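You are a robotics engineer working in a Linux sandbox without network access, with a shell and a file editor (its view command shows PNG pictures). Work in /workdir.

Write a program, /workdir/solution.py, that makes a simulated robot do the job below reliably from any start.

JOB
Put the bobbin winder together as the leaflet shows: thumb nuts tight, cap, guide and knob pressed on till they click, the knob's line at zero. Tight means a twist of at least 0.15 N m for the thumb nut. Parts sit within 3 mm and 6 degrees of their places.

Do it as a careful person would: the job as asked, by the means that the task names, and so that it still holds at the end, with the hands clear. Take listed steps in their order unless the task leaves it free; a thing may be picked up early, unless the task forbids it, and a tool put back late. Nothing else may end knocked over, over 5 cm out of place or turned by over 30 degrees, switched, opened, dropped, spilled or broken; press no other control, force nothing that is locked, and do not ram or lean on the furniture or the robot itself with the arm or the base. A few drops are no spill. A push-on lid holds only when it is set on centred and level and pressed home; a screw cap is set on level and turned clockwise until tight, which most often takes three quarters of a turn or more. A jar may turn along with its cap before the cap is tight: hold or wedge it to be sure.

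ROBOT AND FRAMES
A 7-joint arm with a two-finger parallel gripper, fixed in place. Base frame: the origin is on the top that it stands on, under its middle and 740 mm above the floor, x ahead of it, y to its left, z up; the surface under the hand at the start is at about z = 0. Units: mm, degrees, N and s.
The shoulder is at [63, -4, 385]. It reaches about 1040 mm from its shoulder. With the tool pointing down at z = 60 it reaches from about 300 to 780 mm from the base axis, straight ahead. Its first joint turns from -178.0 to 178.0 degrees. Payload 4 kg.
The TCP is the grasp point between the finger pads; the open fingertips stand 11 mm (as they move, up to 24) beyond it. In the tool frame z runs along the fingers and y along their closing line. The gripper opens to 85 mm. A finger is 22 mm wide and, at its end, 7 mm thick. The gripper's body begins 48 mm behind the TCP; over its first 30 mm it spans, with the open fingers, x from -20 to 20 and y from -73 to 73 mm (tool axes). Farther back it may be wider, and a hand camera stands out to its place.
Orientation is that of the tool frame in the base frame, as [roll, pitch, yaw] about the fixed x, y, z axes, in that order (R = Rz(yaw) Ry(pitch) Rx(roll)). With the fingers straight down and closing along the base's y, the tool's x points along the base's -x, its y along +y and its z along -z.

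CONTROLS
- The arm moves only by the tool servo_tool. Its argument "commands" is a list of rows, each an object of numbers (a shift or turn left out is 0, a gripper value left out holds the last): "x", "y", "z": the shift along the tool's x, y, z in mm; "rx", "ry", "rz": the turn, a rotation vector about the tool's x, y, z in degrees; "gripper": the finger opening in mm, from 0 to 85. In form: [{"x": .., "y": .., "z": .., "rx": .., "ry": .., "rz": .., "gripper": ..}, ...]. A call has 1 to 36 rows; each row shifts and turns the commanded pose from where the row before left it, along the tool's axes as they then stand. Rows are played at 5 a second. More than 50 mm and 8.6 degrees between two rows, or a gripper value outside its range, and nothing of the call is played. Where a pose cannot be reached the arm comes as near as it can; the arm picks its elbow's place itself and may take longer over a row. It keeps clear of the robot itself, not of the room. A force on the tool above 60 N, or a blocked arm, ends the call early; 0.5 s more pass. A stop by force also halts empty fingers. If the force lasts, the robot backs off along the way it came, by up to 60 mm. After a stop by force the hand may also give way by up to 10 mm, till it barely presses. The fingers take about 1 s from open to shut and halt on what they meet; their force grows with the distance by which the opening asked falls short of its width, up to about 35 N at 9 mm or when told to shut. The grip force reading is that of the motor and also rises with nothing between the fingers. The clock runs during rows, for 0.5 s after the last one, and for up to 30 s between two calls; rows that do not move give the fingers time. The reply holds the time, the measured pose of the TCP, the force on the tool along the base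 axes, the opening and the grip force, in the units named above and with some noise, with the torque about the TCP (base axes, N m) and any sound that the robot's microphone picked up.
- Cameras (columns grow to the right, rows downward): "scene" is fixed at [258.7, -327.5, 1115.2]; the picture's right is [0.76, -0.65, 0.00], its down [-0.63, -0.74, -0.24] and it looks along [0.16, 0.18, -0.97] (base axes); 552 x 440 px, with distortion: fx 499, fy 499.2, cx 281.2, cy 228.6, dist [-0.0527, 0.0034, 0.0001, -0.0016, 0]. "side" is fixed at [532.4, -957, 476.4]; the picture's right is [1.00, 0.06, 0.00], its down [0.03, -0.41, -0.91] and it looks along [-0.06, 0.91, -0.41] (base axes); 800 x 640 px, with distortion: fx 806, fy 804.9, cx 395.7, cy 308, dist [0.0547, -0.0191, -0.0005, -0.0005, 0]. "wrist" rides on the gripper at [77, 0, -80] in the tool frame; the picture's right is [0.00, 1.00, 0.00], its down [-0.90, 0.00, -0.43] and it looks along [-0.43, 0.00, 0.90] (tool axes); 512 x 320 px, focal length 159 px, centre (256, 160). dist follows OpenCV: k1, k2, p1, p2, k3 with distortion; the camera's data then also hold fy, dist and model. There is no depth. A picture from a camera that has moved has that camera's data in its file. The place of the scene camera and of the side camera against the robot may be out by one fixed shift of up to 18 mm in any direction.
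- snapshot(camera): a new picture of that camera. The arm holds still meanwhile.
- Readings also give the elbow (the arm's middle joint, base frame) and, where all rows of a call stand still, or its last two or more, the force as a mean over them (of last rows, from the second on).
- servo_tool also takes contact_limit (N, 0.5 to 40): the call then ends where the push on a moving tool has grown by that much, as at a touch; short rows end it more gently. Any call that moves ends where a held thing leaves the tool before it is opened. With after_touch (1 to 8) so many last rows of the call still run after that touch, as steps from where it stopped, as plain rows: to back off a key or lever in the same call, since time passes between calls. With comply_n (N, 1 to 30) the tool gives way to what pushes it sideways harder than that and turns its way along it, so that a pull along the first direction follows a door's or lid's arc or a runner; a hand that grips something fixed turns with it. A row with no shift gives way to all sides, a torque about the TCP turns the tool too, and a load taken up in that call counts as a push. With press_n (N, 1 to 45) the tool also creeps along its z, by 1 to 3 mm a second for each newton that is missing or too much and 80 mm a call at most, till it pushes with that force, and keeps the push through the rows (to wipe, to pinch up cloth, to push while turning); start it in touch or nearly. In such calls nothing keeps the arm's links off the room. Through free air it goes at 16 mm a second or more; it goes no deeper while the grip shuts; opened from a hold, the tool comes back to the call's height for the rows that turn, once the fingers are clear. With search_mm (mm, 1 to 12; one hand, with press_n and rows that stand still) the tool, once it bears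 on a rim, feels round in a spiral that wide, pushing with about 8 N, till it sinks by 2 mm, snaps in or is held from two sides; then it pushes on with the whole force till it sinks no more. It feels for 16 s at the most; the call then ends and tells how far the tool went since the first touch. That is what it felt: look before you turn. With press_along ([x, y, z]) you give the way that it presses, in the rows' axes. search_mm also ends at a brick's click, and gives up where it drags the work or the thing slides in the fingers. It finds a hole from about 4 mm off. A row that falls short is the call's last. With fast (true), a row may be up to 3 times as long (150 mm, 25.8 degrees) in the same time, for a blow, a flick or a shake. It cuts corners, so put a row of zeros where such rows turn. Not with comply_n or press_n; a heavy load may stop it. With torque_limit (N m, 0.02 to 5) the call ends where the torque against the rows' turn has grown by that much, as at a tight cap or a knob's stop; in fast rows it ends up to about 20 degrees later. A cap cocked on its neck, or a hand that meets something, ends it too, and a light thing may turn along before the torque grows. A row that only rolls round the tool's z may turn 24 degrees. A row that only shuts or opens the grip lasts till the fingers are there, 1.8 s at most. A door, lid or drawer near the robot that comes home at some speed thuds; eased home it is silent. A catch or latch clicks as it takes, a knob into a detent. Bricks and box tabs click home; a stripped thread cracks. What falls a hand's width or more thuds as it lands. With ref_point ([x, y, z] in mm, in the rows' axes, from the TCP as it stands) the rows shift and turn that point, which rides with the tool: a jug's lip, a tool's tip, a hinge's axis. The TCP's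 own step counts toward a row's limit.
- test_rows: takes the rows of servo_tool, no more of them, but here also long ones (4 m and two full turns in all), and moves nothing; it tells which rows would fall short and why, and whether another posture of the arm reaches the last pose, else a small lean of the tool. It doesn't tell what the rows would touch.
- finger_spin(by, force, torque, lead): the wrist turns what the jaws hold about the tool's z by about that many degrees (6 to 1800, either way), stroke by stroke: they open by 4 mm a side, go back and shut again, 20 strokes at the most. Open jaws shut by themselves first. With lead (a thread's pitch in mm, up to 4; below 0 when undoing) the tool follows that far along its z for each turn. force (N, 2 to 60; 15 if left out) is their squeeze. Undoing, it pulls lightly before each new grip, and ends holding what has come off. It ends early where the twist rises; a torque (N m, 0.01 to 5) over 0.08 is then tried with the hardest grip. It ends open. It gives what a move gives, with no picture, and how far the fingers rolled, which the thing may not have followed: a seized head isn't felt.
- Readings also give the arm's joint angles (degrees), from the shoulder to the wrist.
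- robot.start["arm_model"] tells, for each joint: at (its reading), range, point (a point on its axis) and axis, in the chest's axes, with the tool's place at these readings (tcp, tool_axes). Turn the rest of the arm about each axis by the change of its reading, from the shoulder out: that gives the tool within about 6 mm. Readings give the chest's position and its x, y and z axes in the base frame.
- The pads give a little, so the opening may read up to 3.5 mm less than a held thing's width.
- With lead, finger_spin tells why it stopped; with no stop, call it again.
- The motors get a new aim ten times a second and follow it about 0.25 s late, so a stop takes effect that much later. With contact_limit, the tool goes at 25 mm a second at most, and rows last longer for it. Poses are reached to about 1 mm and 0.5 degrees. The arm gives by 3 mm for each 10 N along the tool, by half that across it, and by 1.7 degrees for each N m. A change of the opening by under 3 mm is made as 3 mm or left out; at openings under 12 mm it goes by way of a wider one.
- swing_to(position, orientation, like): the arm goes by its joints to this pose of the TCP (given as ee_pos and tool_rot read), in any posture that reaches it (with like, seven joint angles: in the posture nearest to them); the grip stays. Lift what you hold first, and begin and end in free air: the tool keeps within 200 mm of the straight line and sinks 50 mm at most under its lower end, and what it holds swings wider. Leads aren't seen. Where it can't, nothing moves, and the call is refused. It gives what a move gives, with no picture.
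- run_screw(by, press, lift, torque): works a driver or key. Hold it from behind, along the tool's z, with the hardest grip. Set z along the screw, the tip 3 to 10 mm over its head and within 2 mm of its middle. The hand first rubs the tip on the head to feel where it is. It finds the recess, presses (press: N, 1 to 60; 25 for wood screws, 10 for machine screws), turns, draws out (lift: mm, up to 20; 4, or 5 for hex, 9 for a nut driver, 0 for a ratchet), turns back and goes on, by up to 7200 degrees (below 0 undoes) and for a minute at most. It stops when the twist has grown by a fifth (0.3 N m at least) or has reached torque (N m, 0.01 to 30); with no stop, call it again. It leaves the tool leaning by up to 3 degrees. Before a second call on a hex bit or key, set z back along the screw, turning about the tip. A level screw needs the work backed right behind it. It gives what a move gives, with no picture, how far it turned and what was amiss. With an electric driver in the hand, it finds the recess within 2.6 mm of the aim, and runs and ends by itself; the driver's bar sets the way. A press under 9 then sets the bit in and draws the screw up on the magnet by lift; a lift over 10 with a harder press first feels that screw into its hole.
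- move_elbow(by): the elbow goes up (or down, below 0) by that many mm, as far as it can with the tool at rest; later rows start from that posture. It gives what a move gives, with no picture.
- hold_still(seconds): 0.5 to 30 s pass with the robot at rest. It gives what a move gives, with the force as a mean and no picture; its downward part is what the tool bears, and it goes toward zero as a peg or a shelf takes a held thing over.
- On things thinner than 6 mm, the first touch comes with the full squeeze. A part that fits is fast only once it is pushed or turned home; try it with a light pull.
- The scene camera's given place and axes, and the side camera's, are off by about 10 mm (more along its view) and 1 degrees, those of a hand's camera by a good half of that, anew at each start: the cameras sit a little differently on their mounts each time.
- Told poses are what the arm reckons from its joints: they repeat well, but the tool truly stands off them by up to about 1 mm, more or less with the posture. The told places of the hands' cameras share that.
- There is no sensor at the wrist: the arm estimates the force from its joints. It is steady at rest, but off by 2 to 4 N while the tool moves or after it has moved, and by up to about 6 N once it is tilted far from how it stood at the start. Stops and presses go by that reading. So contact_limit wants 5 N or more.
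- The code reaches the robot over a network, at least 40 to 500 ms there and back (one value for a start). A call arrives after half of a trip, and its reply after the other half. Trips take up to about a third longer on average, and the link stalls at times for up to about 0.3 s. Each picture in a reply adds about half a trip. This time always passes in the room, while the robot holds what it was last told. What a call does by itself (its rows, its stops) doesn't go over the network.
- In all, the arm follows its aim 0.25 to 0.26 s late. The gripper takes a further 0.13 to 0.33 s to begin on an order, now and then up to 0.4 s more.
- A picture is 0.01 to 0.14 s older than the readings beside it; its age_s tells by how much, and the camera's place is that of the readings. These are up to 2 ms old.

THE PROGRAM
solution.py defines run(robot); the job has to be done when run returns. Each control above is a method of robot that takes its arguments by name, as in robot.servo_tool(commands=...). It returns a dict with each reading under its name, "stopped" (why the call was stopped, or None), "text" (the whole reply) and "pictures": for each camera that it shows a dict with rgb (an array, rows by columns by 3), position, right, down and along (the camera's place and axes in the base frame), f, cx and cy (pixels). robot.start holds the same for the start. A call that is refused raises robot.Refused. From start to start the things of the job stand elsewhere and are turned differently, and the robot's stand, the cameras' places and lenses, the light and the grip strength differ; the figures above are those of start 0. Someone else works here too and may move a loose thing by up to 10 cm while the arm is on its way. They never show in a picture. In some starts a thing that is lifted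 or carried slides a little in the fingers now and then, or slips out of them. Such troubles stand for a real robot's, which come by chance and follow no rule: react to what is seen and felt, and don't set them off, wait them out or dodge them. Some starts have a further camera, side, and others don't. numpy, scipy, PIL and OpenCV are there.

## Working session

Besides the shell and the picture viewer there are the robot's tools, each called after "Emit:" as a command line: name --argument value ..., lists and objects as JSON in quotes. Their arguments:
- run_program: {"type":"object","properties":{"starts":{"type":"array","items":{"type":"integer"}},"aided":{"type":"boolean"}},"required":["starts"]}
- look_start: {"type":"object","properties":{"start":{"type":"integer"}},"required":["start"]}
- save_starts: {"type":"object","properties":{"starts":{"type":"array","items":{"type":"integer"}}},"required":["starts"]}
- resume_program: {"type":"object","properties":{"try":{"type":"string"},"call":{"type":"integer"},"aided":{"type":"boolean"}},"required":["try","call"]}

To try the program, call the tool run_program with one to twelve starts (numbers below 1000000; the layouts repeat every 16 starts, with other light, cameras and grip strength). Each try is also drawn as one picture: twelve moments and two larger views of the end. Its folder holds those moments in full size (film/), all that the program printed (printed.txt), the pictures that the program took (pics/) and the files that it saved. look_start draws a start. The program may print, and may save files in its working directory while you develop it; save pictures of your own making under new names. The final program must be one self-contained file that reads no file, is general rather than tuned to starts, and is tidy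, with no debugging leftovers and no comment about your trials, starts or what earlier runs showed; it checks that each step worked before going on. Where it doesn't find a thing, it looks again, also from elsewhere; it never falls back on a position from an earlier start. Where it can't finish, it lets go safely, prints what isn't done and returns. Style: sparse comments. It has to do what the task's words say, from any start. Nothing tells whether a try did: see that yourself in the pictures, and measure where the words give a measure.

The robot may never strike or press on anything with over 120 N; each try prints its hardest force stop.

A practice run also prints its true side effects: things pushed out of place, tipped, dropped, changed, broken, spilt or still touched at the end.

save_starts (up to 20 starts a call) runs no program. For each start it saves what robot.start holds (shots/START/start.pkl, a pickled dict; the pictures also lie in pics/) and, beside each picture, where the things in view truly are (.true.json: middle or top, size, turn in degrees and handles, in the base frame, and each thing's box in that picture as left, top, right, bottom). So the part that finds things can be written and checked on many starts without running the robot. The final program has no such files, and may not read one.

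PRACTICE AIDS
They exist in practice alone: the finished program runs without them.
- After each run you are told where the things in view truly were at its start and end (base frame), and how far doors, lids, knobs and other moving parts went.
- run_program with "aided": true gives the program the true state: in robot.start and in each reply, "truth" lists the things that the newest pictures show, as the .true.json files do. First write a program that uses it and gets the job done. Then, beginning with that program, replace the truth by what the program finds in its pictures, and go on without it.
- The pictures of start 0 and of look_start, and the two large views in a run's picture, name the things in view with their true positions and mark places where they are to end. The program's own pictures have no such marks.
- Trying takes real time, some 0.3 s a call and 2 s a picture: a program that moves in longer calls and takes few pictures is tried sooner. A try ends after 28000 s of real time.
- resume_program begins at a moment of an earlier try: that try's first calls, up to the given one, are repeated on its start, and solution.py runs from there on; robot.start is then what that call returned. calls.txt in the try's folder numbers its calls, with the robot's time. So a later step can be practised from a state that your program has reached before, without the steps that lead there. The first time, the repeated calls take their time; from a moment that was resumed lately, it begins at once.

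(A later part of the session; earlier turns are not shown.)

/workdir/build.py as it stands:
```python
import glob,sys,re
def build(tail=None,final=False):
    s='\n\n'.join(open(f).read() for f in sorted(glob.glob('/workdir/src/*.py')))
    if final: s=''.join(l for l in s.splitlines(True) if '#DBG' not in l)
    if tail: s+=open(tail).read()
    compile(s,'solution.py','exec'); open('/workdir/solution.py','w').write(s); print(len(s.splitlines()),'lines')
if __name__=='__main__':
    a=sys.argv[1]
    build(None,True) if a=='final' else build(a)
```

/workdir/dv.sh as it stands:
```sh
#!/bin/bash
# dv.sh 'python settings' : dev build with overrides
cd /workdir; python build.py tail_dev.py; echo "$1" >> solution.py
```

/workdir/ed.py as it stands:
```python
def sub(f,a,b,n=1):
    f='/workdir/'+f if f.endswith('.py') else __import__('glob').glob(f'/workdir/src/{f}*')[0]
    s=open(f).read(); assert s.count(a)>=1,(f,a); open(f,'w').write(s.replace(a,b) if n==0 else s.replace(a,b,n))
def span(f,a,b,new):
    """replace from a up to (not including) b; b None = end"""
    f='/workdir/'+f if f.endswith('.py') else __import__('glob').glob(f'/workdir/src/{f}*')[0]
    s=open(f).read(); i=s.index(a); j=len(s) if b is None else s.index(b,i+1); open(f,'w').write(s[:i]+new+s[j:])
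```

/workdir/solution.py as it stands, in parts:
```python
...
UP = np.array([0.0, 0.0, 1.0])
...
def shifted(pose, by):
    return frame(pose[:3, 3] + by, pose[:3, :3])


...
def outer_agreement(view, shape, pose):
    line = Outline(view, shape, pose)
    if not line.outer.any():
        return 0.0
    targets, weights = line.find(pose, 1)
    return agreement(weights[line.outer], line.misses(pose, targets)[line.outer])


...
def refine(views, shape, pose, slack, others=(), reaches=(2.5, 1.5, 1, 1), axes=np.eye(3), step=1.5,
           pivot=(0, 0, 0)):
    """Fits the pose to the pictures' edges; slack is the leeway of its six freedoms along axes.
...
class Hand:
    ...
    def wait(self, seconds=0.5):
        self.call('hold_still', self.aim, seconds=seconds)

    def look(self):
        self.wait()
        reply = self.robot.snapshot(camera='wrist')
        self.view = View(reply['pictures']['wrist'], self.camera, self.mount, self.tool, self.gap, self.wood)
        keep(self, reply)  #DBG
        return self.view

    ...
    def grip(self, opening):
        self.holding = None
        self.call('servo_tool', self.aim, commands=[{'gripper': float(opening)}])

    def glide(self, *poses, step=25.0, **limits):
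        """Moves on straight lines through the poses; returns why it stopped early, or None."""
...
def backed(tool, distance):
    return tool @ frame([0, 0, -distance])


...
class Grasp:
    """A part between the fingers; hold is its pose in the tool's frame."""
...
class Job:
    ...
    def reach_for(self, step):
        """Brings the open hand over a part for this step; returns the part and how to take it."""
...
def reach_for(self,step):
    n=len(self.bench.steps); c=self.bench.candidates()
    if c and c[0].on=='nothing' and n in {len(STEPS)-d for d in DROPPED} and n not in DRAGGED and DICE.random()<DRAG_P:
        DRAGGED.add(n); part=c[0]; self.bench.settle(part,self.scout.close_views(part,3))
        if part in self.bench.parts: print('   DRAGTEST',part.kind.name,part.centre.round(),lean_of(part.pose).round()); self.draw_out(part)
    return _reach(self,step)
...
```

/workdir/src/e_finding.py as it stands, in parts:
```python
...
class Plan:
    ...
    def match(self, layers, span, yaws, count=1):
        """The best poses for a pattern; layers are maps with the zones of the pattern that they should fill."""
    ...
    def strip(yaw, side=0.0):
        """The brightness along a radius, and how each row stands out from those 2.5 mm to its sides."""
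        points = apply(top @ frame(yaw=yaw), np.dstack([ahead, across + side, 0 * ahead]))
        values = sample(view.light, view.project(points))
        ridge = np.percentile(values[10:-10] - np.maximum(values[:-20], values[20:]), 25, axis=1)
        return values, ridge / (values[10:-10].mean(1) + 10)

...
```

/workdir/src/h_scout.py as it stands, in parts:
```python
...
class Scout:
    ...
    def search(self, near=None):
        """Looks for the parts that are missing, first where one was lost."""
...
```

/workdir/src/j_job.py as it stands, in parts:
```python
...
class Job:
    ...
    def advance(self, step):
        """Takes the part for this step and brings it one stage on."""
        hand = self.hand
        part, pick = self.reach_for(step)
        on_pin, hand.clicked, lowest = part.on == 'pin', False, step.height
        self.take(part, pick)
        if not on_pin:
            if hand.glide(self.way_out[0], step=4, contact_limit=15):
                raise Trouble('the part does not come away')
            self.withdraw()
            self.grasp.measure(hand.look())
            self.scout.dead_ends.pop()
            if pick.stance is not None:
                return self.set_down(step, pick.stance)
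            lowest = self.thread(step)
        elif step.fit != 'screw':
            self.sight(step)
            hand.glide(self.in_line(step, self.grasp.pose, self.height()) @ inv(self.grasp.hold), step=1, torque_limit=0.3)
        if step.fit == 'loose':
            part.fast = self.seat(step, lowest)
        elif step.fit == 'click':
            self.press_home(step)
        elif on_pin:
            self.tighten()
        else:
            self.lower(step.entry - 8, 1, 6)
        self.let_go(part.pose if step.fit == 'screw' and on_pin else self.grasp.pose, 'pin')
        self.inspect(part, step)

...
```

```bash
cd /workdir; python - <<'EOF'
from ed import *
sub('j',"step=1, torque_limit=0.3)","step=1, contact_limit=12)")
EOF
awk '/^pad /,/^holder /' runs/028_start110/log.txt | cut -c1-150; grep -n -B3 TROUBLE runs/028_start112/log.txt | cut -c1-150
```

```text
pad t 1383.3 nothing [376. 305.   4.] lean 0.0 tilt 10.0 cost 0.1 
   review {'pad': 0.75} [377.2 304.    4.2]
   near 0.67 [-0.  -0.1 -0.1] -0.2 
   TROUBLE 1414.9 the part slipped out of the fingers
   new pad 0.67 [377. 304.   4.] 0.0
   settled 0.67 (array([377., 304.,   4.]), np.float64(0.0))  3
pad t 1442.2 nothing [377. 304.   4.] lean 0.0 tilt -10.0 cost 0.2 
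   review {'pad': 0.71} [376.5 304.2   4. ]
   near 0.75 [-0.1 -0.7 -0.2] -0.5 
   TROUBLE 1462.9 the part does not come away
   TROUBLE 1464.5 the part slipped out of the fingers
   new pad 0.75 [377. 305.   4.] 0.0
   settled 0.67 (array([377., 306.,   4.]), np.float64(0.0))  3
pad t 1495.6 nothing [377. 306.   4.] lean 0.0 tilt 10.0 cost 0.3 
   review {'pad': 0.62} [376.7 305.1   4.1]
   near 0.73 [ 0.1  0.2 -0.9] -1.0 
   TROUBLE 1534.3 the part does not come away
   measure 0.7 [ 1.1 -0.3  0.8  0.1] | 0.64 [-0.6 -0.3  3.3 -1.9]  
   settled 0.63 (array([328., 450.,   4.]), np.float64(0.0))  3
pad t 1595.1 nothing [328. 450.   4.] lean 0.0 tilt 0.0 cost 0.0 
   review {'pad': 0.67} [328.2 450.1   4.1]
   near 0.7 [ 0.5 -0.1 -1.1] -1.2 
   TROUBLE 1621.2 the part is not between the fingers
pad t 1625.8 nothing [328. 450.   4.] lean 0.0 tilt 0.0 cost 0.0 
   review {'pad': 0.67} [328.6 450.    3.8]
   near 0.72 [-0.1  0.3 -0.1] -0.6 
   measure 0.31 [-0.1 -0.2 -0.  -0. ] | 0.83 [ 0.  -0.2  7.4 -1.1] SLID 
   measure 0.83 [-0.1  0.2 -0.1 -0.1] | 0.84 [ 0.   0.3 -0.3 -0. ]  
   track 20 0 0.87 [ 0.   0.5 -0. ] -0.08
   measure 0.82 [-0.1  0.2 -0.1 -0.1] | 0.84 [ 0.   0.2 -0.3 -0.1]  
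   track 20 0 0.95 [-0.2 -0.  -0.1] -0.02
   enter 0.0 BLOCKED -4.1 off [-0.4 -0. ] F [-0.8, -0.6, 1.7]
   track 20 0 0.75 [ 0.1 -0.2  0.1] 0.02
   on pin 0.85 [-0.5  0.1 -0.3] | 0.94 [-0.1 -0.2 -0.3] 7.0 False 
   on pin 0.75 [-0.1 -0.2 -1.1] | 0.71 [ 0.2 -0.5 -2.4] 9.0 False 
   tick 0.8 [-0.1 -0.2 -1.1] 0.1
holder t 1694.8 nothing [344.   1.  21.] lean 0.0 tilt -20.0 cost 0.4 
93-   review {'spring': 0.84, 'collar': 0.54, 'guide': 0.07, 'knob': 0.17} [ 93.3 228.7   8. ]
94-   gone bobbin [357.  62.  13.]
95-   near 0.15 [0.  0.1 0.1] 0.2 
96:   TROUBLE 497.1 the part has moved
97-   leaning 0.05 31
98-   settled 0.05 (array([ 92., 213.,  10.]), np.float64(90.0))  1
99-   gone collar [ 93. 239.  14.]
100:   TROUBLE 515.1 it is not where it was seen
--
104-spring t 532.2 nothing [ 96. 132.   8.] lean 0.0 tilt 60.0 cost 1.2 
105-   review {'spring': 0.76, 'collar': 0.6, 'bobbin': 0.09, 'guide': 0.08, 'knob': 0.24} [ 95.9 132.7   7.9]
106-   near 0.0 [0. 0. 0.] 0.1 
107:   TROUBLE 548.2 the part has moved
--
109-spring t 555.4 nothing [ 96. 132.   8.] lean 0.0 tilt 60.0 cost 4.1 
110-   review {'spring': 0.77, 'collar': 0.6, 'bobbin': 0.09, 'guide': 0.07, 'knob': 0.24} [ 96.2 132.7   8. ]
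111-   near 0.0 [0.1 0.  0.1] 0.2 
112:   TROUBLE 568.0 the part has moved
--
259-pad t 1619.0 nothing [216. -56.   4.] lean 0.0 tilt -30.0 cost 0.7 
260-   review {'pad': 0.81} [214.9 -54.7   3.9]
261-   near 0.68 [-0.  -0.5  0.3] -0.1 
262:   TROUBLE 1645.2 the part slipped out of the fingers
```

```bash
cd /workdir; cat pd.py; cat tc.sh; cat show.py; python pd.py '028_*'
```

```text
import sys,re,glob
for f in sorted(glob.glob(f'runs/{sys.argv[1]}/log.txt')):
    L=open(f).read().splitlines(); T=[t for t in open(f.replace('log.txt','trace.txt')).read().splitlines()]
    for i,l in enumerate(L):
        m=re.match(r'pad t ([\d.]+) (\w+).*lean (\S+) tilt (\S+)',l)
        if not m: continue
        t0=float(m[1]); out='ok'
        for k in L[i+1:]:
            if k[0]!=' ': break
            if 'TROUBLE' in k: out=k.strip()[8:50]; break
        seq=[]
        for t in T:
            tt=float(t.split()[0]); g=re.search(r'gap (\S+) (\S+) (.*)',t)
            if t0<tt<t0+60 and float(g[1])<56 and (seq or 'servo_tool 1 ' in t): seq.append(f"{g[1]}/{g[2]}{'!' if 'left the' in g[3] else ''}")
            if len(seq)==4: break
        print(f.split('/')[1],m[2],m[3],'tilt',m[4],out,seq)
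#!/bin/bash
# tc.sh RUN t0 t1
awk -v a=$2 -v b=$3 '$1>=a && $1<=b' /workdir/runs/$1/trace.txt | grep -v hold_still | sed "s/M \[[^]]*\]//; s/servo_tool//; s/'contact_limit'/cl/; s/; the commanded pose[^[]*//; s/the force on the tool changed by as much as was asked/FORCE/; s/None \[\]//; s/'press_along': \[[^]]*\]//; s/stopped in //" | cut -c1-${4:-140}
"""python show.py RUN t0 t1 [scale] [cols] [crop]: montage of wrist pictures of a run between two times"""
import sys,pickle,glob,numpy as np,cv2
run=glob.glob(f'/workdir/runs/{sys.argv[1]}')[0]; LOG,state=pickle.load(open(run+'/views.pkl','rb'))
t0,t1=float(sys.argv[2]),float(sys.argv[3]); sc=float(sys.argv[4]) if len(sys.argv)>4 else 1; cols=int(sys.argv[5]) if len(sys.argv)>5 else 3
crop=int(sys.argv[6]) if len(sys.argv)>6 else 0
ims=[]
for e in LOG:
    if t0<=e['time']<=t1:
        im=np.asarray(e['picture']['rgb'])[...,2::-1].copy()
        if crop: im=im[max(0,195-crop):195+crop,256-crop:256+crop]
        im=cv2.resize(im,None,fx=sc,fy=sc,interpolation=cv2.INTER_CUBIC)
        cv2.putText(im,f"{e['time']:.0f} g{e['gap']:.0f}",(3,14),0,.5,(0,255,255),1); ims.append(im)
while len(ims)%cols: ims.append(ims[0]*0)
cv2.imwrite('/workdir/v/show.png',np.vstack([np.hstack(ims[i:i+cols]) for i in range(0,len(ims),cols)])); print(len(ims))
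028_start108 nothing 0.0 tilt -30.0 1364.7 the part slipped out of the fingers ['46.8/3.4', '46.0/7.4', '46.8/9.8', '53.6/0.1!']
028_start108 nothing 0.0 tilt 30.0 ok ['46.8/3.6', '43.9/5.8!', '43.2/4.9', '43.2/4.8']
028_start109 nothing 0.0 tilt -20.0 ok ['49.3/2.0', '44.5/3.5', '44.5/3.8', '44.5/3.5']
028_start110 nothing 0.0 tilt 10.0 1414.9 the part slipped out of the fingers ['49.2/2.1', '47.5/2.6', '49.5/0.9', '45.9/2.9']
028_start110 nothing 0.0 tilt -10.0 1462.9 the part does not come away ['47.2/2.6', '41.6/0.1', '43.6/10.3', '50.2/13.7!']
028_start110 nothing 0.0 tilt 10.0 1534.3 the part does not come away ['49.2/2.3', '52.5/0.1', '44.9/5.8', '45.5/7.2!']
028_start110 nothing 0.0 tilt 0.0 1621.2 the part is not between the fingers ['49.2/2.8', '44.9/11.8', '38.0/12.0', '47.9/2.6']
028_start110 nothing 0.0 tilt 0.0 ok ['47.9/2.6', '47.9/13.9!', '48.8/0.1', '44.9/7.7']
028_start111 nothing 0.0 tilt -10.0 ok ['49.1/1.7', '44.8/3.5', '44.8/4.3', '44.5/4.1']
028_start112 nothing 0.0 tilt -30.0 1645.2 the part slipped out of the fingers ['48.7/1.9', '45.0/5.1', '45.0/4.9', '47.7/0.4']
028_start112 nothing 0.0 tilt 30.0 ok ['49.3/0.3', '44.3/4.2', '44.0/3.4', '44.0/3.0']
028_start113 nothing 0.0 tilt -20.0 ok ['49.3/0.9', '49.9/12.7!', '44.4/4.6', '44.4/4.2']
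028_start114 nothing 0.0 tilt -10.0 ok ['48.4/8.2', '42.5/17.0', '53.7/0.2', '42.9/4.5']
028_start115 nothing 0.0 tilt -10.0 ok ['48.8/2.5', '44.4/4.8', '44.4/4.2', '44.4/4.0']
```

```bash
cd /workdir; ./tc.sh 028_start110 1395 1700 170 | grep -v swing_to; python show.py 028_start112 485 570 1 3
```

```text
1402.9  16 {cl: 8} [375.7, 307.8, 26.8] F [-1.0, -0.2, 0.6]  gap 68.3 0.0  
1406.0  3 {cl: 8} [375.0, 305.9, 23.0] F [-0.7, -0.7, 0.2]  gap 68.3 0.0  
1407.4  1 {} [375.0, 306.3, 23.6] F [0.0, -1.1, 2.1]  gap 49.2 2.1  
1409.4  1 {} [375.5, 306.1, 23.2] F [-0.9, -1.1, 0.8]  gap 47.5 2.6  
1413.4  2 {cl: 15} [376.0, 307.2, 28.6] F [-1.0, -0.9, -1.3]  gap 45.9 2.9  
1414.9  6 {} [372.2, 312.1, 66.7] F [-1.5, -1.0, -1.3]  gap 43.9 0.0 row 5: the held thing left the tool[] 
1416.5  1 {} [372.3, 312.1, 66.3] F [-1.0, -1.1, -1.7]  gap 60.1 0.1  
1445.0  1 {} [383.2, 318.0, 80.8] F [-0.8, -0.6, -1.4]  gap 69.3 0.0  
1452.8  15 {cl: 8} [377.5, 307.7, 27.1] F [-0.4, -0.3, -0.1]  gap 69.3 0.3  
1455.9  3 {cl: 8} [377.0, 306.0, 23.3] F [-1.1, -0.2, 0.3]  gap 69.3 0.1  
1457.7  1 {} [377.1, 306.2, 24.0] F [-1.2, 0.0, 1.7]  gap 47.2 2.6  
1459.8  1 {} [377.3, 306.4, 24.1] F [-0.2, 0.0, 0.5]  gap 41.6 0.1  
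1462.9  2 {cl: 15} [377.4, 306.5, 26.2] F [-1.5, -1.9, -0.2]  gap 50.2 13.7 row 2: the held thing left the tool[] 
1464.5  6 {} [378.8, 313.8, 70.8] F [-1.6, -1.5, -0.3]  gap 43.6 0.1 row 5: the held thing left the tool[] 
1465.9  1 {} [378.7, 313.8, 70.6] F [-2.1, -1.4, -0.3]  gap 60.4 0.0  
1498.4  1 {} [369.4, 290.8, 80.5] F [0.8, -1.3, -0.1]  gap 68.3 0.0  
1522.7  16 {cl: 8} [380.0, 303.8, 27.0] F [-0.3, -1.4, -1.1]  gap 68.3 0.1  
1525.9  4 {cl: 8} [379.4, 304.6, 22.2] F [1.5, -1.6, -0.9]  gap 68.3 0.0  
1527.6  1 {} [380.0, 304.9, 22.9] F [0.7, -0.9, 0.7]  gap 49.2 2.3  
1529.5  1 {} [379.9, 304.4, 22.2] F [-0.2, -1.1, -1.5]  gap 52.5 0.1  
1534.3  2 {cl: 15} [379.9, 304.6, 28.0] F [-0.3, -0.3, -1.6]  gap 45.5 7.2 row 2: the held thing left the tool[] 
1537.0  6 {} [392.1, 300.6, 100.4] F [0.3, -1.9, -0.5]  gap 44.6 3.3  
1557.3  8 {cl: 8} [326.9, 453.1, 33.1] F [-0.5, -1.5, 0.3]  gap 44.6 3.4  
1560.0  10 {cl: 6} [326.4, 453.0, 27.8] F [-0.9, -1.2, 1.0]  gap 44.9 3.5 row 9: FORCE; the commanded pos [] 
1561.3  1 {} [326.5, 453.1, 27.8] F [-0.6, -1.1, 0.8]  gap 64.4 0.1  
1563.1  5 {} [320.5, 464.4, 102.1] F [-1.1, -0.1, -0.5]  gap 64.4 0.0  
1597.7  1 {} [322.4, 450.5, 81.7] F [-0.6, -1.2, 0.0]  gap 68.3 0.2  
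1611.8  15 {cl: 8} [328.0, 450.2, 25.8] F [-0.2, -1.1, 0.0]  gap 68.3 0.1  
1615.1  4 {cl: 8} [328.9, 449.7, 20.4] F [-0.3, -0.9, -0.5]  gap 68.3 0.1  
1616.7  1 {} [329.0, 450.0, 21.2] F [-0.4, -1.4, 0.7]  gap 49.2 2.8  
1618.9  1 {} [329.2, 450.7, 21.9] F [-0.8, -0.1, 3.9]  gap 44.9 11.8  
1622.7  1 {} [329.2, 449.6, 20.8] F [-0.9, -0.6, -0.1]  gap 68.6 0.1  
1624.5  5 {} [327.7, 450.8, 96.5] F [-0.3, -1.7, -0.8]  gap 68.6 0.0  
1627.3  1 {} [327.6, 449.5, 96.4] F [0.0, -1.5, -0.2]  gap 68.6 0.0  
1642.8  15 {cl: 8} [327.9, 450.9, 25.4] F [-0.3, -0.6, 0.0]  gap 68.6 0.1  
1645.8  3 {cl: 8} [328.5, 449.6, 21.3] F [-0.9, -0.7, 1.2]  gap 68.6 0.1  
1647.6  1 {} [328.3, 449.6, 21.5] F [-0.9, -0.8, 2.1]  gap 47.9 2.6  
1649.9  1 {} [328.3, 449.7, 21.5] F [-1.3, -0.9, 1.3]  gap 47.9 13.9 row 1: the held thing left the tool[] 
1653.8  2 {cl: 15} [328.8, 450.4, 27.7] F [-1.1, -1.6, 0.0]  gap 44.9 7.7  
1655.7  6 {} [327.9, 450.1, 101.8] F [-1.1, -0.4, 0.5]  gap 44.9 3.5  
1668.6  4 {cl: 8} [546.1, -208.1, 154.5] F [-0.3, -0.9, -0.2]  gap 44.9 4.4  
1671.9  4 {cl: 8} [546.5, -208.0, 148.3] F [-0.6, -0.1, -0.5]  gap 44.9 3.8  
1674.4  7 {cl: 6} [546.5, -208.1, 141.1] F [-0.8, -0.6, 1.7]  gap 44.9 3.8 row 7: FORCE; the commanded pos [] 
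1675.9  1 {} [546.5, -208.1, 141.0] F [-0.9, -0.8, 1.1]  gap 47.2 0.1  
1677.7  5 {cl: 8} [546.4, -208.0, 132.6] F [-0.9, 0.0, 1.6]  gap 47.2 0.0  
1679.2  1 {} [546.4, -208.0, 132.7] F [-0.9, 0.1, 1.5]  gap 64.4 0.1  
1681.0  5 {} [546.8, -206.6, 208.2] F [-0.6, -1.1, -0.1]  gap 64.4 0.0  
1696.8  1 {} [560.7, -212.6, 184.0] F [0.3, -1.0, -2.1]  gap 39.3 0.1  
12
```

View /workdir/v/show.png

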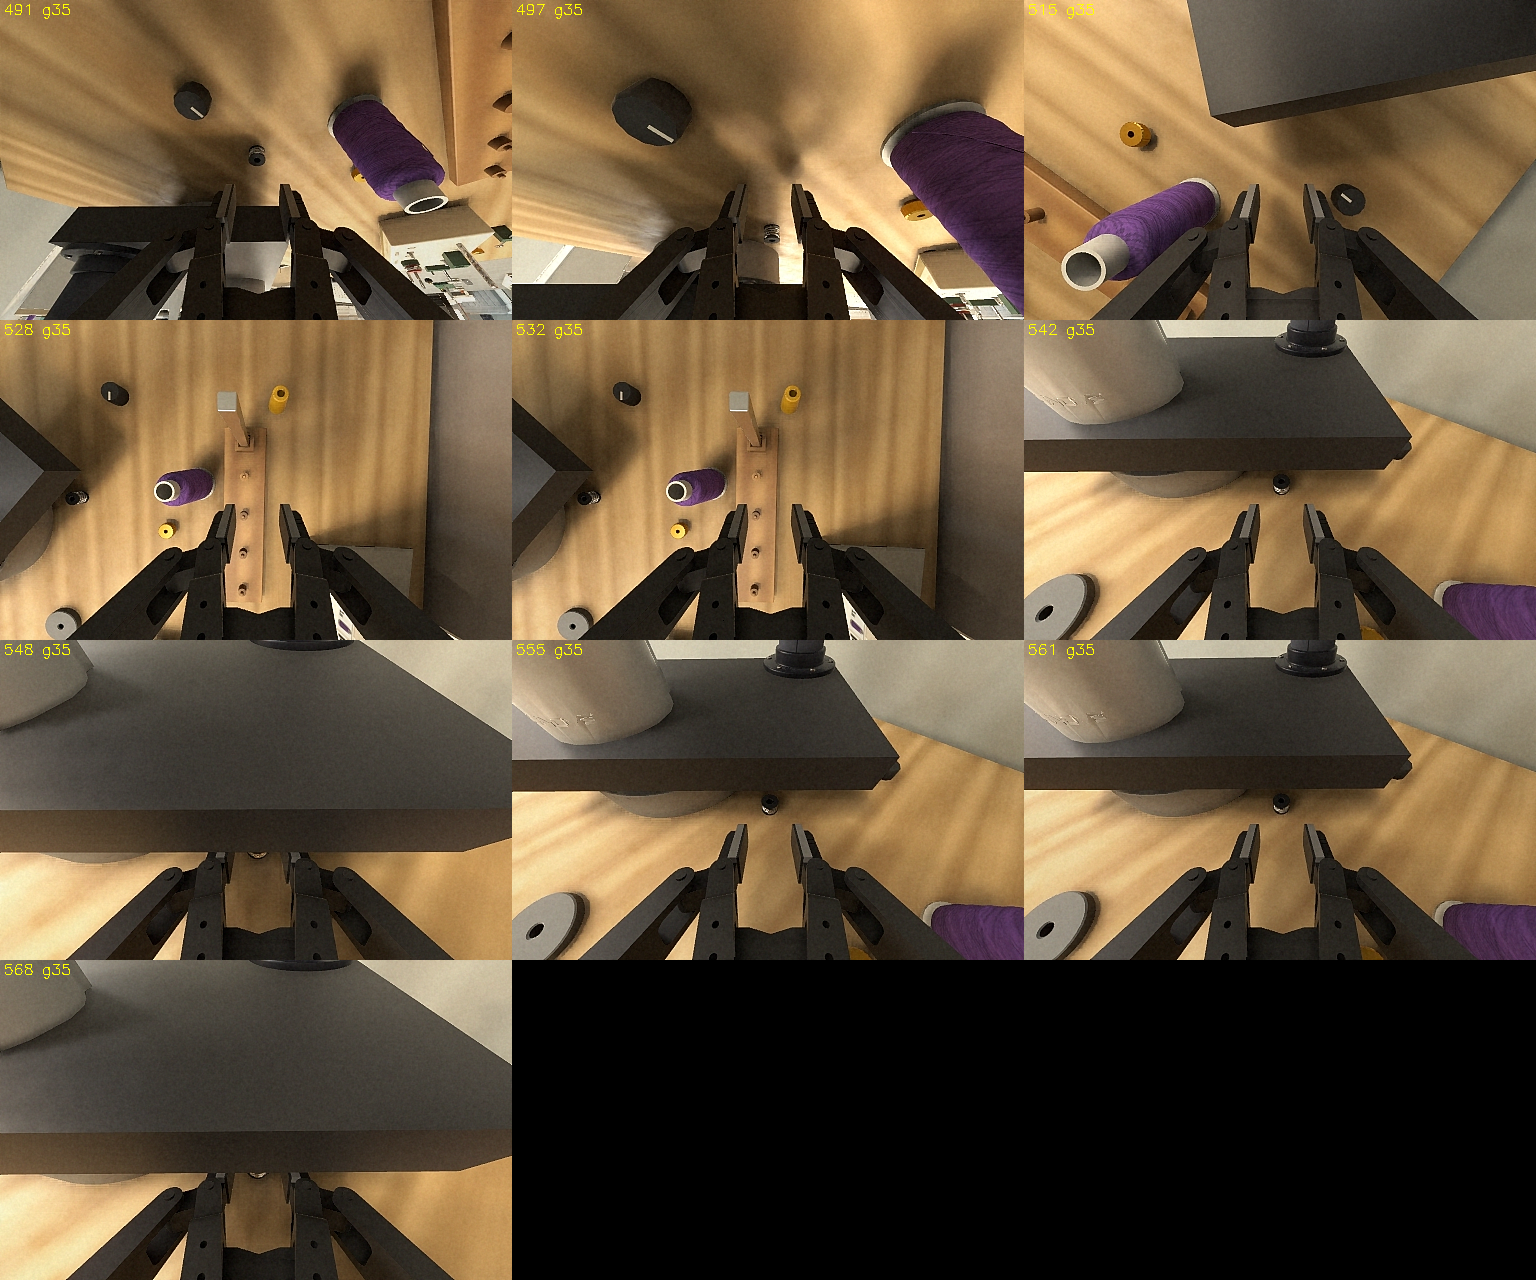

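```bash
cd /workdir; cat > pd2.py <<'EOF'
import sys,re,glob
for f in sorted(glob.glob(f'runs/{sys.argv[1]}/log.txt')):
    L=open(f).read().splitlines(); T=[t for t in open(f.replace('log.txt','trace.txt')).read().splitlines()]
    for i,l in enumerate(L):
        m=re.match(r'pad t ([\d.]+) (\w+).*lean (\S+) tilt (\S+)',l)
        if not m or m[2]!='nothing' or float(m[3])>5: continue
        t0=float(m[1]); out='ok'; z=''
        for k in L[i+1:]:
            if k[0]!=' ': break
            if 'near' in k: z=k.split()[-1]
            if 'TROUBLE' in k: out=k.strip()[15:35]; break
        seq=[];prev=None
        for t in T:
            tt=float(t.split()[0]); g=re.search(r'\[(\S+), (\S+), (\S+)\] F \[(\S+), (\S+), (\S+)\].*gap (\S+) (\S+) (.*)',t)
            if t0<tt<t0+60 and float(g[7])<56 and (seq or 'servo_tool 1 ' in t):
                if not seq: p0=prev
                seq.append(f"{g[7]}/{g[8]}{'!' if 'left the' in g[9] else ''}(F{float(g[6])-float(p0[6]):+.0f})")
            prev=g
            if len(seq)==4: break
        print(f.split('/')[1][:3],f.split('start')[1][:3],'z',z,'tcp',p0[3] if seq else '','tilt',m[4],' '.join(seq),out)
EOF
python pd2.py '02[78]_*'; grep -n "def fingertip" -A6 src/*.py
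```

```text
027 100 z -0.5 tcp 23.4 tilt -10.0 44.5/4.2(F+2) 44.5/3.2(F+0) 44.5/3.7(F+0) 44.5/3.4(F+1) ok
027 101 z -0.4 tcp 23.4 tilt -20.0 45.2/5.0(F+3) 44.8/2.5(F+2) 44.8/3.4(F+1) 44.8/2.8(F+1) ok
027 102 z -0.3 tcp 24.1 tilt -20.0 44.8/4.2(F+2) 44.4/4.0(F-1) 44.4/4.0(F-1) 44.4/3.7(F-1) ok
027 103 z 0.1 tcp 24.3 tilt 10.0 51.6/4.8!(F+2) 44.8/3.4(F-4) 44.8/3.5(F-3) 44.8/3.4(F-3) ok
027 104 z -0.1 tcp 23.5 tilt -40.0 41.2/16.6(F+4) 50.5/9.7!(F-0) 43.2/0.0!(F-1) the part does not co
027 104 z -0.9 tcp 24.0 tilt 30.0 43.6/1.7(F+3) 47.9/8.6!(F-0) 43.9/0.0!(F-0) the part does not co
027 104 z 0.5 tcp 24.2 tilt -40.0 44.6/0.8(F-1) 53.5/0.0!(F-2) 40.3/0.0!(F-2) the part slipped out
027 104 z -0.4 tcp 24.4 tilt 30.0 43.2/6.4(F+4) 53.5/0.1!(F+0) 42.2/4.4(F-1) the part slipped out
027 104 z -0.2 tcp 24.3 tilt -30.0 43.2/1.8(F+3) 43.6/3.2(F-2) 43.6/3.2(F-3) 43.6/4.1(F-3) ok
027 105 z -0.7 tcp 23.1 tilt -10.0 45.6/4.1(F+2) 44.4/2.8(F-1) 45.6/0.1!(F+0) the part slipped out
027 105 z 0.3 tcp 23.6 tilt -10.0 45.2/3.2(F+1) 44.9/2.3(F-1) 45.2/3.0(F-3) 45.2/2.3(F-2) ok
027 106 z -0.2 tcp 25.4 tilt -30.0 44.8/3.8(F+2) 44.8/2.7(F-1) 44.8/2.6(F-2) 44.8/3.2(F-2) ok
027 107 z 0.2 tcp 23.8 tilt -40.0 45.3/3.6(F+1) 45.3/2.4(F+0) 45.3/3.4(F+3) 45.3/2.8(F+3) ok
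028 108 z -0.1 tcp 24.9 tilt -30.0 46.8/3.4(F+1) 46.0/7.4(F-1) 46.8/9.8(F-1) 53.6/0.1!(F-0) the part slipped out
028 108 z 0.8 tcp 26.0 tilt 30.0 46.8/3.6(F+3) 43.9/5.8!(F+0) 43.2/4.9(F+0) 43.2/4.8(F-0) ok
028 109 z -0.0 tcp 24.1 tilt -20.0 49.3/2.0(F+1) 44.5/3.5(F+1) 44.5/3.8(F+2) 44.5/3.5(F-2) ok
028 110 z -0.2 tcp 23.0 tilt 10.0 49.2/2.1(F+2) 47.5/2.6(F+1) 49.5/0.9(F-0) 45.9/2.9(F-2) the part slipped out
028 110 z -0.5 tcp 23.3 tilt -10.0 47.2/2.6(F+1) 41.6/0.1(F+0) 43.6/10.3(F-0) 50.2/13.7!(F-0) the part does not co
028 110 z -1.0 tcp 22.2 tilt 10.0 49.2/2.3(F+2) 52.5/0.1(F-1) 44.9/5.8(F+3) 45.5/7.2!(F-1) the part does not co
028 110 z -1.2 tcp 20.4 tilt 0.0 49.2/2.8(F+1) 44.9/11.8(F+4) 38.0/12.0(F+4) 47.9/2.6(F+3) the part is not betw
028 110 z -0.6 tcp 21.3 tilt 0.0 47.9/2.6(F+1) 47.9/13.9!(F+0) 48.8/0.1(F-2) 44.9/7.7(F-1) ok
028 111 z -0.8 tcp 23.1 tilt -10.0 49.1/1.7(F+1) 44.8/3.5(F+3) 44.8/4.3(F+3) 44.5/4.1(F-2) ok
028 112 z -0.1 tcp 24.4 tilt -30.0 48.7/1.9(F+1) 45.0/5.1(F+3) 45.0/4.9(F+3) 47.7/0.4(F-0) the part slipped out
028 112 z -0.5 tcp 23.8 tilt 30.0 49.3/0.3(F+0) 44.3/4.2(F+1) 44.0/3.4(F+1) 44.0/3.0(F-1) ok
028 113 z -0.1 tcp 24.3 tilt -20.0 49.3/0.9(F+1) 49.9/12.7!(F+0) 44.4/4.6(F+0) 44.4/4.2(F-1) ok
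028 114 z -0.2 tcp 23.8 tilt -10.0 48.4/8.2(F+0) 42.5/17.0(F-1) 53.7/0.2(F-1) 42.9/4.5(F-2) ok
028 115 z -0.0 tcp 23.6 tilt -10.0 48.8/2.5(F+1) 44.4/4.8(F+2) 44.4/4.2(F+2) 44.4/4.0(F-0) ok
src/b_shapes.py:115:def fingertip(gap):
src/b_shapes.py-116-    """How far the fingertips stand beyond the TCP at this opening."""
src/b_shapes.py-117-    return np.sqrt(57.1 ** 2 - (gap / 2 - 4.9) ** 2) - 32.2
src/b_shapes.py-118-
src/b_shapes.py-119-
src/b_shapes.py-120-def hand_boxes(gap):
src/b_shapes.py-121-    """Fingers first, then linkage, body and cameras, as x0, x1, y0, y1, z0, z1 in the tool frame."""
```

```bash
cd /workdir; cat > x_pad.py <<'EOF'
_restore=restore
def restore(robot):
    job=_restore(robot); b=job.bench; h=job.hand; JOB.append(job); step=b.steps[0]
    for trial in range(2):
      for plan in PLANS:
        part,pick=job.reach_for(step)
        h.glide(backed(pick.tool,30),backed(pick.tool,4),step=8); h.glide(shifted(pick.tool,plan[0]*UP),step=3)
        seq=[]; rd=lambda: seq.append(f"{h.gap}/{h.reply['gripper_force']}")
        for s in plan[1:]: h.grip(pick.width-s); rd()
        for i in range(3): h.wait(); rd()
        seq.append('|'); top=shifted(h.aim,25*UP); low=h.aim
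        h.glide(top,step=5); rd(); h.wait(); rd()
        g=Grasp(h,part,pick.hold,pick.width); v=h.look(); q=outer_agreement(v,g.shape,refine([v],g.shape,g.pose,(1,1,2,2,2,2))[0])
        h.glide(low,step=5); rd(); h.grip(pick.opening); h.glide(pick.there[0][0])
        print(plan,' '.join(seq),'q',round(q,2))
    b.steps=[]
    return job
PLANS=[(1.5,5),(1.5,7),(1.5,4,7),(1.5,10),(1.5,14),(1.5,20),(0,7)]
EOF
echo 028_start110 > resume.txt; ./dv.sh 'RESUME_T=1383.3'; cat x_pad.py >> solution.py; grep -n " 138[0-9]\.[0-9] s" runs/028_start110/calls.txt | cut -c1-80; ls runs/028_start110/state_013*
```

```text
2440 lines
576:576 1380.3 s servo_tool
577:577 1381.5 s hold_still
578:578 1381.8 s snapshot
579:579 1383.3 s hold_still
580:580 1385.3 s servo_tool
runs/028_start110/state_01324.5.pkl
runs/028_start110/state_01383.3.pkl
```

Emit:
resume_program --try "028_start110" --call 579

```text
start 110: the program ran to its end; ended at 1738 s after 244 calls; force stops 0; side effects: none; picture: runs/033_start110/film.png
truly, at the start (base frame, mm): winder housing middle [520.0, -115.0, 58.0], turned 125.0 degrees; tension base middle [186.0, 164.0, 5.0], turned 138.0 degrees; felt washer middle [322.0, 223.0, 26.0], turned -45.0 degrees; tension disc middle [279.0, 265.0, 26.0], turned -45.0 degrees; tension disc middle [364.0, 180.0, 26.0], turned -45.0 degrees; felt washer middle [407.0, 138.0, 26.0], turned -45.0 degrees; tension spring middle [205.0, 238.0, 8.0], turned 69.0 degrees; stop lever middle [351.0, -212.0, 5.0], turned 81.0 degrees; drive collar middle [336.0, -126.0, 5.0], turned -148.0 degrees; empty bobbin middle [458.0, -304.0, 6.0], turned -90.0 degrees; felt pad middle [377.0, 304.0, 5.0], turned -84.0 degrees; cone holder middle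 [344.0, 1.0, 21.0], turned -177.0 degrees; quilting thread cone middle [464.0, 357.0, 50.0], turned -113.0 degrees; square mast middle [244.0, 301.0, 89.0], turned -45.0 degrees; eyelet bar middle [768.0, -256.0, 14.0], turned -40.0 degrees; thumb nut middle [224.0, 3.0, 7.0], turned 52.0 degrees
truly, at the end (base frame, mm): winder housing middle [520.0, -115.0, 58.0], turned 125.0 degrees; tension base middle [545.0, -88.0, 59.0], turned -52.0 degrees; felt washer middle [545.0, -88.0, 74.0], turned -100.0 degrees; tension disc middle [544.0, -88.0, 71.0], turned -56.0 degrees; tension disc middle [544.0, -88.0, 68.0], turned -86.0 degrees; felt washer middle [544.0, -88.0, 65.0], turned -71.0 degrees; tension spring middle [545.0, -88.0, 84.0], turned 60.0 degrees; stop lever middle [450.0, -41.0, 69.0], turned 34.0 degrees; drive collar middle [497.0, -16.0, 59.0], turned -112.0 degrees; empty bobbin middle [497.0, -16.0, 70.0], turned -40.0 degrees; felt pad middle [377.0, 306.0, 5.0], turned -75.0 degrees; cone holder middle [344.0, 1.0, 21.0], turned -177.0 degrees; quilting thread cone middle [464.0, 357.0, 50.0], turned -113.0 degrees; square mast middle [244.0, 301.0, 89.0], turned -45.0 degrees; eyelet bar middle [768.0, -256.0, 14.0], turned -40.0 degrees; thumb nut middle [433.0, -53.0, 81.0], turned 9.0 degrees
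t 10.0 cost 0.1 
   review {'pad': 0.69} [377.6 304.4   4.2]
(1.5, 7) 47.5/6.9 47.2/4.1 46.5/3.0 46.5/3.6 | 46.5/2.9 46.5/2.9 46.5/2.1 q 0.7
pad t 1451.7 nothing [378. 304.   4.] lean 0.0 tilt 10.0 cost 0.1 
   review {'pad': 0.76} [378.3 304.    4.2]
(1.5, 4, 7) 50.2/1.7 45.9/3.4 45.9/2.7 45.9/2.7 45.9/3.4 | 45.9/2.9 45.9/2.7 45.9/3.0 q 0.69
pad t 1475.6 nothing [378. 304.   4.] lean 0.0 tilt 10.0 cost 0.1 
   review {'pad': 0.74} [377.9 303.4   4.1]
(1.5, 10) 44.6/3.5 44.6/3.5 44.6/4.2 44.6/3.7 | 44.6/3.1 44.6/3.2 44.6/2.8 q 0.75
pad t 1499.4 nothing [378. 303.   4.] lean 0.0 tilt 10.0 cost 0.1 
   review {'pad': 0.73} [378.  303.8   4.1]
(1.5, 14) 41.2/6.6 41.6/5.8 41.2/6.4 41.2/6.4 | 41.2/5.4 41.2/5.2 41.2/5.3 q 0.48
pad t 1522.3 nothing [378. 304.   4.] lean 0.0 tilt 10.0 cost 0.1 
   review {'pad': 0.71} [378.8 304.8   4. ]
(1.5, 20) 36.0/12.8 36.0/13.0 36.0/13.2 36.0/13.0 | 36.0/13.1 36.0/12.6 36.0/13.2 q 0.32
pad t 1545.8 nothing [379. 305.   4.] lean 0.0 tilt 10.0 cost 0.1 
   review {'pad': 0.7} [379.  304.7   3.9]
(0, 7) 45.2/2.7 45.2/2.9 45.2/2.5 45.2/2.9 | 45.2/2.5 45.2/3.1 45.2/2.3 q 0.71
pad t 1569.0 nothing [379. 305.   4.] lean 0.0 tilt 10.0 cost 0.1 
   review {'pad': 0.71} [378.  304.5   3.9]
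(1.5, 5) 47.9/1.7 47.9/1.6 48.5/2.2 47.9/1.4 | 48.5/2.6 47.9/1.7 48.5/2.3 q 0.43
pad t 1591.9 nothing [378. 304.   4.] lean 0.0 tilt 10.0 cost 0.1 
   review {'pad': 0.72} [378.5 304.6   3.8]
(1.5, 7) 45.5/3.6 45.5/2.8 45.5/3.5 45.5/3.0 | 45.2/2.2 45.2/2.8 45.2/3.1 q 0.72
pad t 1615.0 nothing [379. 305.   4.] lean 0.0 tilt 10.0 cost 0.1 
   review {'pad': 0.68} [378.2 305.2   3.8]
(1.5, 4, 7) 50.2/1.7 45.5/3.0 45.5/2.4 45.5/2.5 45.5/2.7 | 45.5/2.4 45.5/2.4 45.5/2.5 q 0.63
pad t 1638.8 nothing [378. 305.   4.] lean 0.0 tilt 10.0 cost 0.1 
   review {'pad': 0.73} [377.7 305.    3.8]
(1.5, 10) 42.9/4.4 42.9/4.6 42.9/4.3 42.9/3.8 | 42.9/4.4 42.9/4.0 42.9/4.1 q 0.61
pad t 1662.2 nothing [378. 305.   4.] lean 0.0 tilt 10.0 cost 0.1 
   review {'pad': 0.73} [377.  305.    3.7]
(1.5, 14) 36.0/16.7 39.9/6.8 41.9/12.9 43.9/14.3 | 41.2/5.7 41.2/5.5 41.2/5.1 q 0.49
pad t 1686.0 nothing [377. 305.   4.] lean 0.0 tilt 10.0 cost 0.1 
   review {'pad': 0.72} [377.2 305.2   3.6]
(1.5, 20) 36.0/14.0 36.0/13.5 36.0/13.8 36.0/13.3 | 36.3/12.0 36.3/11.9 36.3/12.2 q 0.36
pad t 1710.4 nothing [377. 305.   4.] lean 0.0 tilt 10.0 cost 0.1 
   review {'pad': 0.75} [377.1 305.1   3.6]
(0, 7) 44.9/3.0 45.2/3.1 45.2/4.1 45.2/3.4 | 44.9/2.6 44.9/2.9 44.9/2.7 q 0.68
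left 0 cpu 8
```

```bash
cd /workdir; sed -i 's/^PLANS=.*/PLANS=[(1.5,8),(1.5,10),(0,10),(0,8)]/; s/for trial in range(2)/for trial in range(6)/' x_pad.py; sed -i 's/^        print(plan,/        print("   P",plan,/' x_pad.py; sed -i 's/^def restore(robot):/def restore(robot):\n    globals()["print"]=lambda *a,**k: __import__("builtins").print(*a,**({"file":OUT,"flush":True}|k))/' x_pad.py; echo 'OUT=open("pad.txt","w")' >> x_pad.py
grep "^pad t" runs/027_start104/log.txt | head -1; ls runs/027_start104/state_01[2-5]*
```

```text
pad t 1395.8 nothing [191. -61.   4.] lean 0.0 tilt -40.0 cost 0.8 
runs/027_start104/state_01248.7.pkl
runs/027_start104/state_01324.7.pkl
runs/027_start104/state_01395.8.pkl
runs/027_start104/state_01422.9.pkl
runs/027_start104/state_01470.0.pkl
runs/027_start104/state_01532.2.pkl
runs/027_start104/state_01583.3.pkl
```

```bash
cd /workdir; echo 027_start104 > resume.txt; ./dv.sh 'RESUME_T=1395.8'; cat x_pad.py >> solution.py; grep -n " 139[0-9]\.[0-9] s" runs/027_start104/calls.txt | cut -c1-80
```

```text
2440 lines
589:589 1391.1 s servo_tool
590:590 1392.8 s servo_tool
591:591 1394.1 s hold_still
592:592 1394.3 s snapshot
593:593 1395.8 s hold_still
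594:594 1397.7 s servo_tool
```

Emit:
resume_program --try "027_start104" --call 593

```text
start 104: the program ran to its end; ended at 1970 s after 411 calls; force stops 0; side effects: none; picture: runs/034_start104/film.png
truly, at the start (base frame, mm): winder housing middle [496.0, -124.0, 58.0], turned 46.0 degrees; tension base middle [255.0, -204.0, 5.0], turned 118.0 degrees; felt washer middle [286.0, 187.0, 26.0], turned -45.0 degrees; tension disc middle [244.0, 230.0, 26.0], turned -45.0 degrees; tension disc middle [329.0, 145.0, 26.0], turned -45.0 degrees; felt washer middle [371.0, 103.0, 26.0], turned -45.0 degrees; tension spring middle [438.0, 3.0, 8.0], turned -111.0 degrees; stop lever middle [391.0, -30.0, 5.0], turned 126.0 degrees; drive collar middle [592.0, -351.0, 5.0], turned -157.0 degrees; empty bobbin middle [319.0, -345.0, 6.0], turned -88.0 degrees; felt pad middle [191.0, -61.0, 5.0], turned 83.0 degrees; cone holder middle [506.0, 38.0, 21.0], turned -74.0 degrees; quilting thread cone middle [329.0, 405.0, 50.0], turned -79.0 degrees; square mast middle [209.0, 265.0, 89.0], turned -45.0 degrees; eyelet bar middle [808.0, -201.0, 14.0], turned 161.0 degrees; thumb nut middle [202.0, 105.0, 7.0], turned 137.0 degrees
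truly, at the end (base frame, mm): winder housing middle [496.0, -124.0, 58.0], turned 46.0 degrees; tension base middle [528.0, -144.0, 59.0], turned 149.0 degrees; felt washer middle [527.0, -143.0, 74.0], turned -104.0 degrees; tension disc middle [527.0, -144.0, 71.0], turned -59.0 degrees; tension disc middle [527.0, -144.0, 68.0], turned -89.0 degrees; felt washer middle [527.0, -144.0, 65.0], turned -74.0 degrees; tension spring middle [527.0, -144.0, 84.0], turned -80.0 degrees; stop lever middle [554.0, -41.0, 69.0], turned -44.0 degrees; drive collar middle [589.0, -83.0, 59.0], turned -20.0 degrees; empty bobbin middle [589.0, -84.0, 70.0], turned -178.0 degrees; felt pad middle [181.0, -47.0, 5.0], turned 90.0 degrees; cone holder middle [506.0, 38.0, 21.0], turned -74.0 degrees; quilting thread cone middle [329.0, 405.0, 50.0], turned -79.0 degrees; square mast middle [209.0, 265.0, 89.0], turned -45.0 degrees; eyelet bar middle [808.0, -201.0, 14.0], turned 161.0 degrees; thumb nut middle [527.0, -144.0, 99.0], turned 51.0 degrees
left 0 cpu 8
```

```bash
cd /workdir; grep "  P " runs/034_start104/pad.txt | sort -s -k2,3; grep "^pad t" runs/034_start104/pad.txt | cut -c1-80 | head -3
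```

```text
   P (0, 10) 39.3/11.5 45.5/0.1 42.9/16.4 43.6/4.7 | 41.6/0.1 43.9/0.0 44.6/5.2 q 0.42
   P (0, 10) 42.9/5.1 42.9/4.7 42.9/5.5 42.9/5.0 | 42.9/5.2 42.9/5.6 42.9/5.7 q 0.66
   P (0, 10) 50.2/15.6 40.3/14.8 43.6/5.7 46.9/7.1 | 43.6/0.0 43.6/0.1 43.9/2.6 q 0.17
   P (0, 10) 43.9/3.6 43.9/3.5 43.9/4.3 43.9/4.0 | 43.9/3.2 43.9/3.5 43.9/3.6 q 0.8
   P (0, 10) 44.6/3.8 44.6/3.2 44.6/3.7 44.6/4.2 | 43.9/3.1 43.9/3.1 43.9/3.2 q 0.77
   P (0, 10) 44.9/3.2 44.9/2.9 44.9/2.2 44.9/3.6 | 44.9/2.9 44.9/2.8 44.9/3.2 q 0.78
   P (0, 8) 41.2/12.2 45.9/3.7 50.2/6.4 44.9/3.2 | 44.9/2.8 44.9/3.0 44.9/3.2 q 0.84
   P (0, 8) 46.5/2.1 46.9/2.6 46.9/2.5 46.9/3.0 | 46.5/2.6 46.9/2.8 46.9/3.3 q 0.86
   P (0, 8) 41.2/0.0 44.6/0.1 44.9/4.3 44.6/4.2 | 44.6/3.8 44.6/3.6 44.6/3.8 q 0.82
   P (0, 8) 46.5/2.4 46.5/2.3 46.5/1.8 46.5/2.6 | 46.5/1.6 46.5/2.5 46.5/2.2 q 0.71
   P (0, 8) 52.1/1.1 47.2/2.6 46.5/2.1 46.5/1.3 | 46.5/2.3 46.5/1.8 46.5/2.3 q 0.8
   P (0, 8) 47.2/2.6 47.5/5.7 46.5/2.1 46.5/2.7 | 45.9/2.3 45.9/2.2 45.9/2.5 q 0.79
   P (1.5, 10) 53.5/0.1 39.3/12.3 43.2/7.7 43.6/7.0 | 43.9/0.1 43.9/0.1 44.9/1.2 q 0.13
   P (1.5, 10) 42.2/20.3 42.9/4.7 42.9/4.8 42.9/5.7 | 42.9/5.3 42.9/5.5 42.9/5.3 q 0.65
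   P (1.5, 10) 43.9/7.8 44.9/3.3 44.9/2.8 44.9/3.2 | 44.9/3.3 44.9/3.0 44.9/2.4 q 0.76
   P (1.5, 10) 48.5/11.5 53.5/0.0 38.9/12.0 44.6/3.9 | 44.6/3.5 44.6/4.3 44.6/3.7 q 0.8
   P (1.5, 10) 46.5/6.5 44.9/0.9 44.6/3.7 44.6/3.2 | 44.6/2.9 44.6/2.6 44.6/3.0 q 0.8
   P (1.5, 10) 44.9/3.6 44.9/3.2 44.9/3.3 44.9/3.1 | 44.9/3.2 44.9/2.8 44.9/3.3 q 0.81
   P (1.5, 8) 51.5/1.7 44.6/3.9 44.6/3.9 44.6/4.0 | 44.6/3.2 44.6/4.3 44.6/3.8 q 0.84
   P (1.5, 8) 44.6/4.9 44.6/4.5 44.6/4.9 44.6/4.6 | 44.6/4.3 44.6/4.4 44.6/4.2 q 0.83
   P (1.5, 8) 43.6/17.4 45.9/3.5 45.9/3.0 45.9/2.7 | 45.5/2.8 45.5/3.1 45.5/2.8 q 0.74
   P (1.5, 8) 54.8/0.2 40.3/9.2 46.9/2.5 46.9/2.2 | 46.9/2.1 46.9/2.2 46.9/2.4 q 0.74
   P (1.5, 8) 46.5/2.5 46.5/2.0 46.5/2.6 46.5/1.6 | 46.5/2.7 46.5/2.0 46.5/2.1 q 0.75
   P (1.5, 8) 46.5/2.4 46.5/2.6 46.5/2.8 46.5/2.3 | 46.5/1.9 46.5/2.2 46.5/2.4 q 0.6
pad t 1395.8 nothing [191. -61.   4.] lean 0.0 tilt -40.0 cost 0.8 
pad t 1423.9 nothing [190. -60.   4.] lean 0.0 tilt -40.0 cost 0.8 
pad t 1448.0 nothing [189. -58.   4.] lean 0.0 tilt -40.0 cost 0.8 
```

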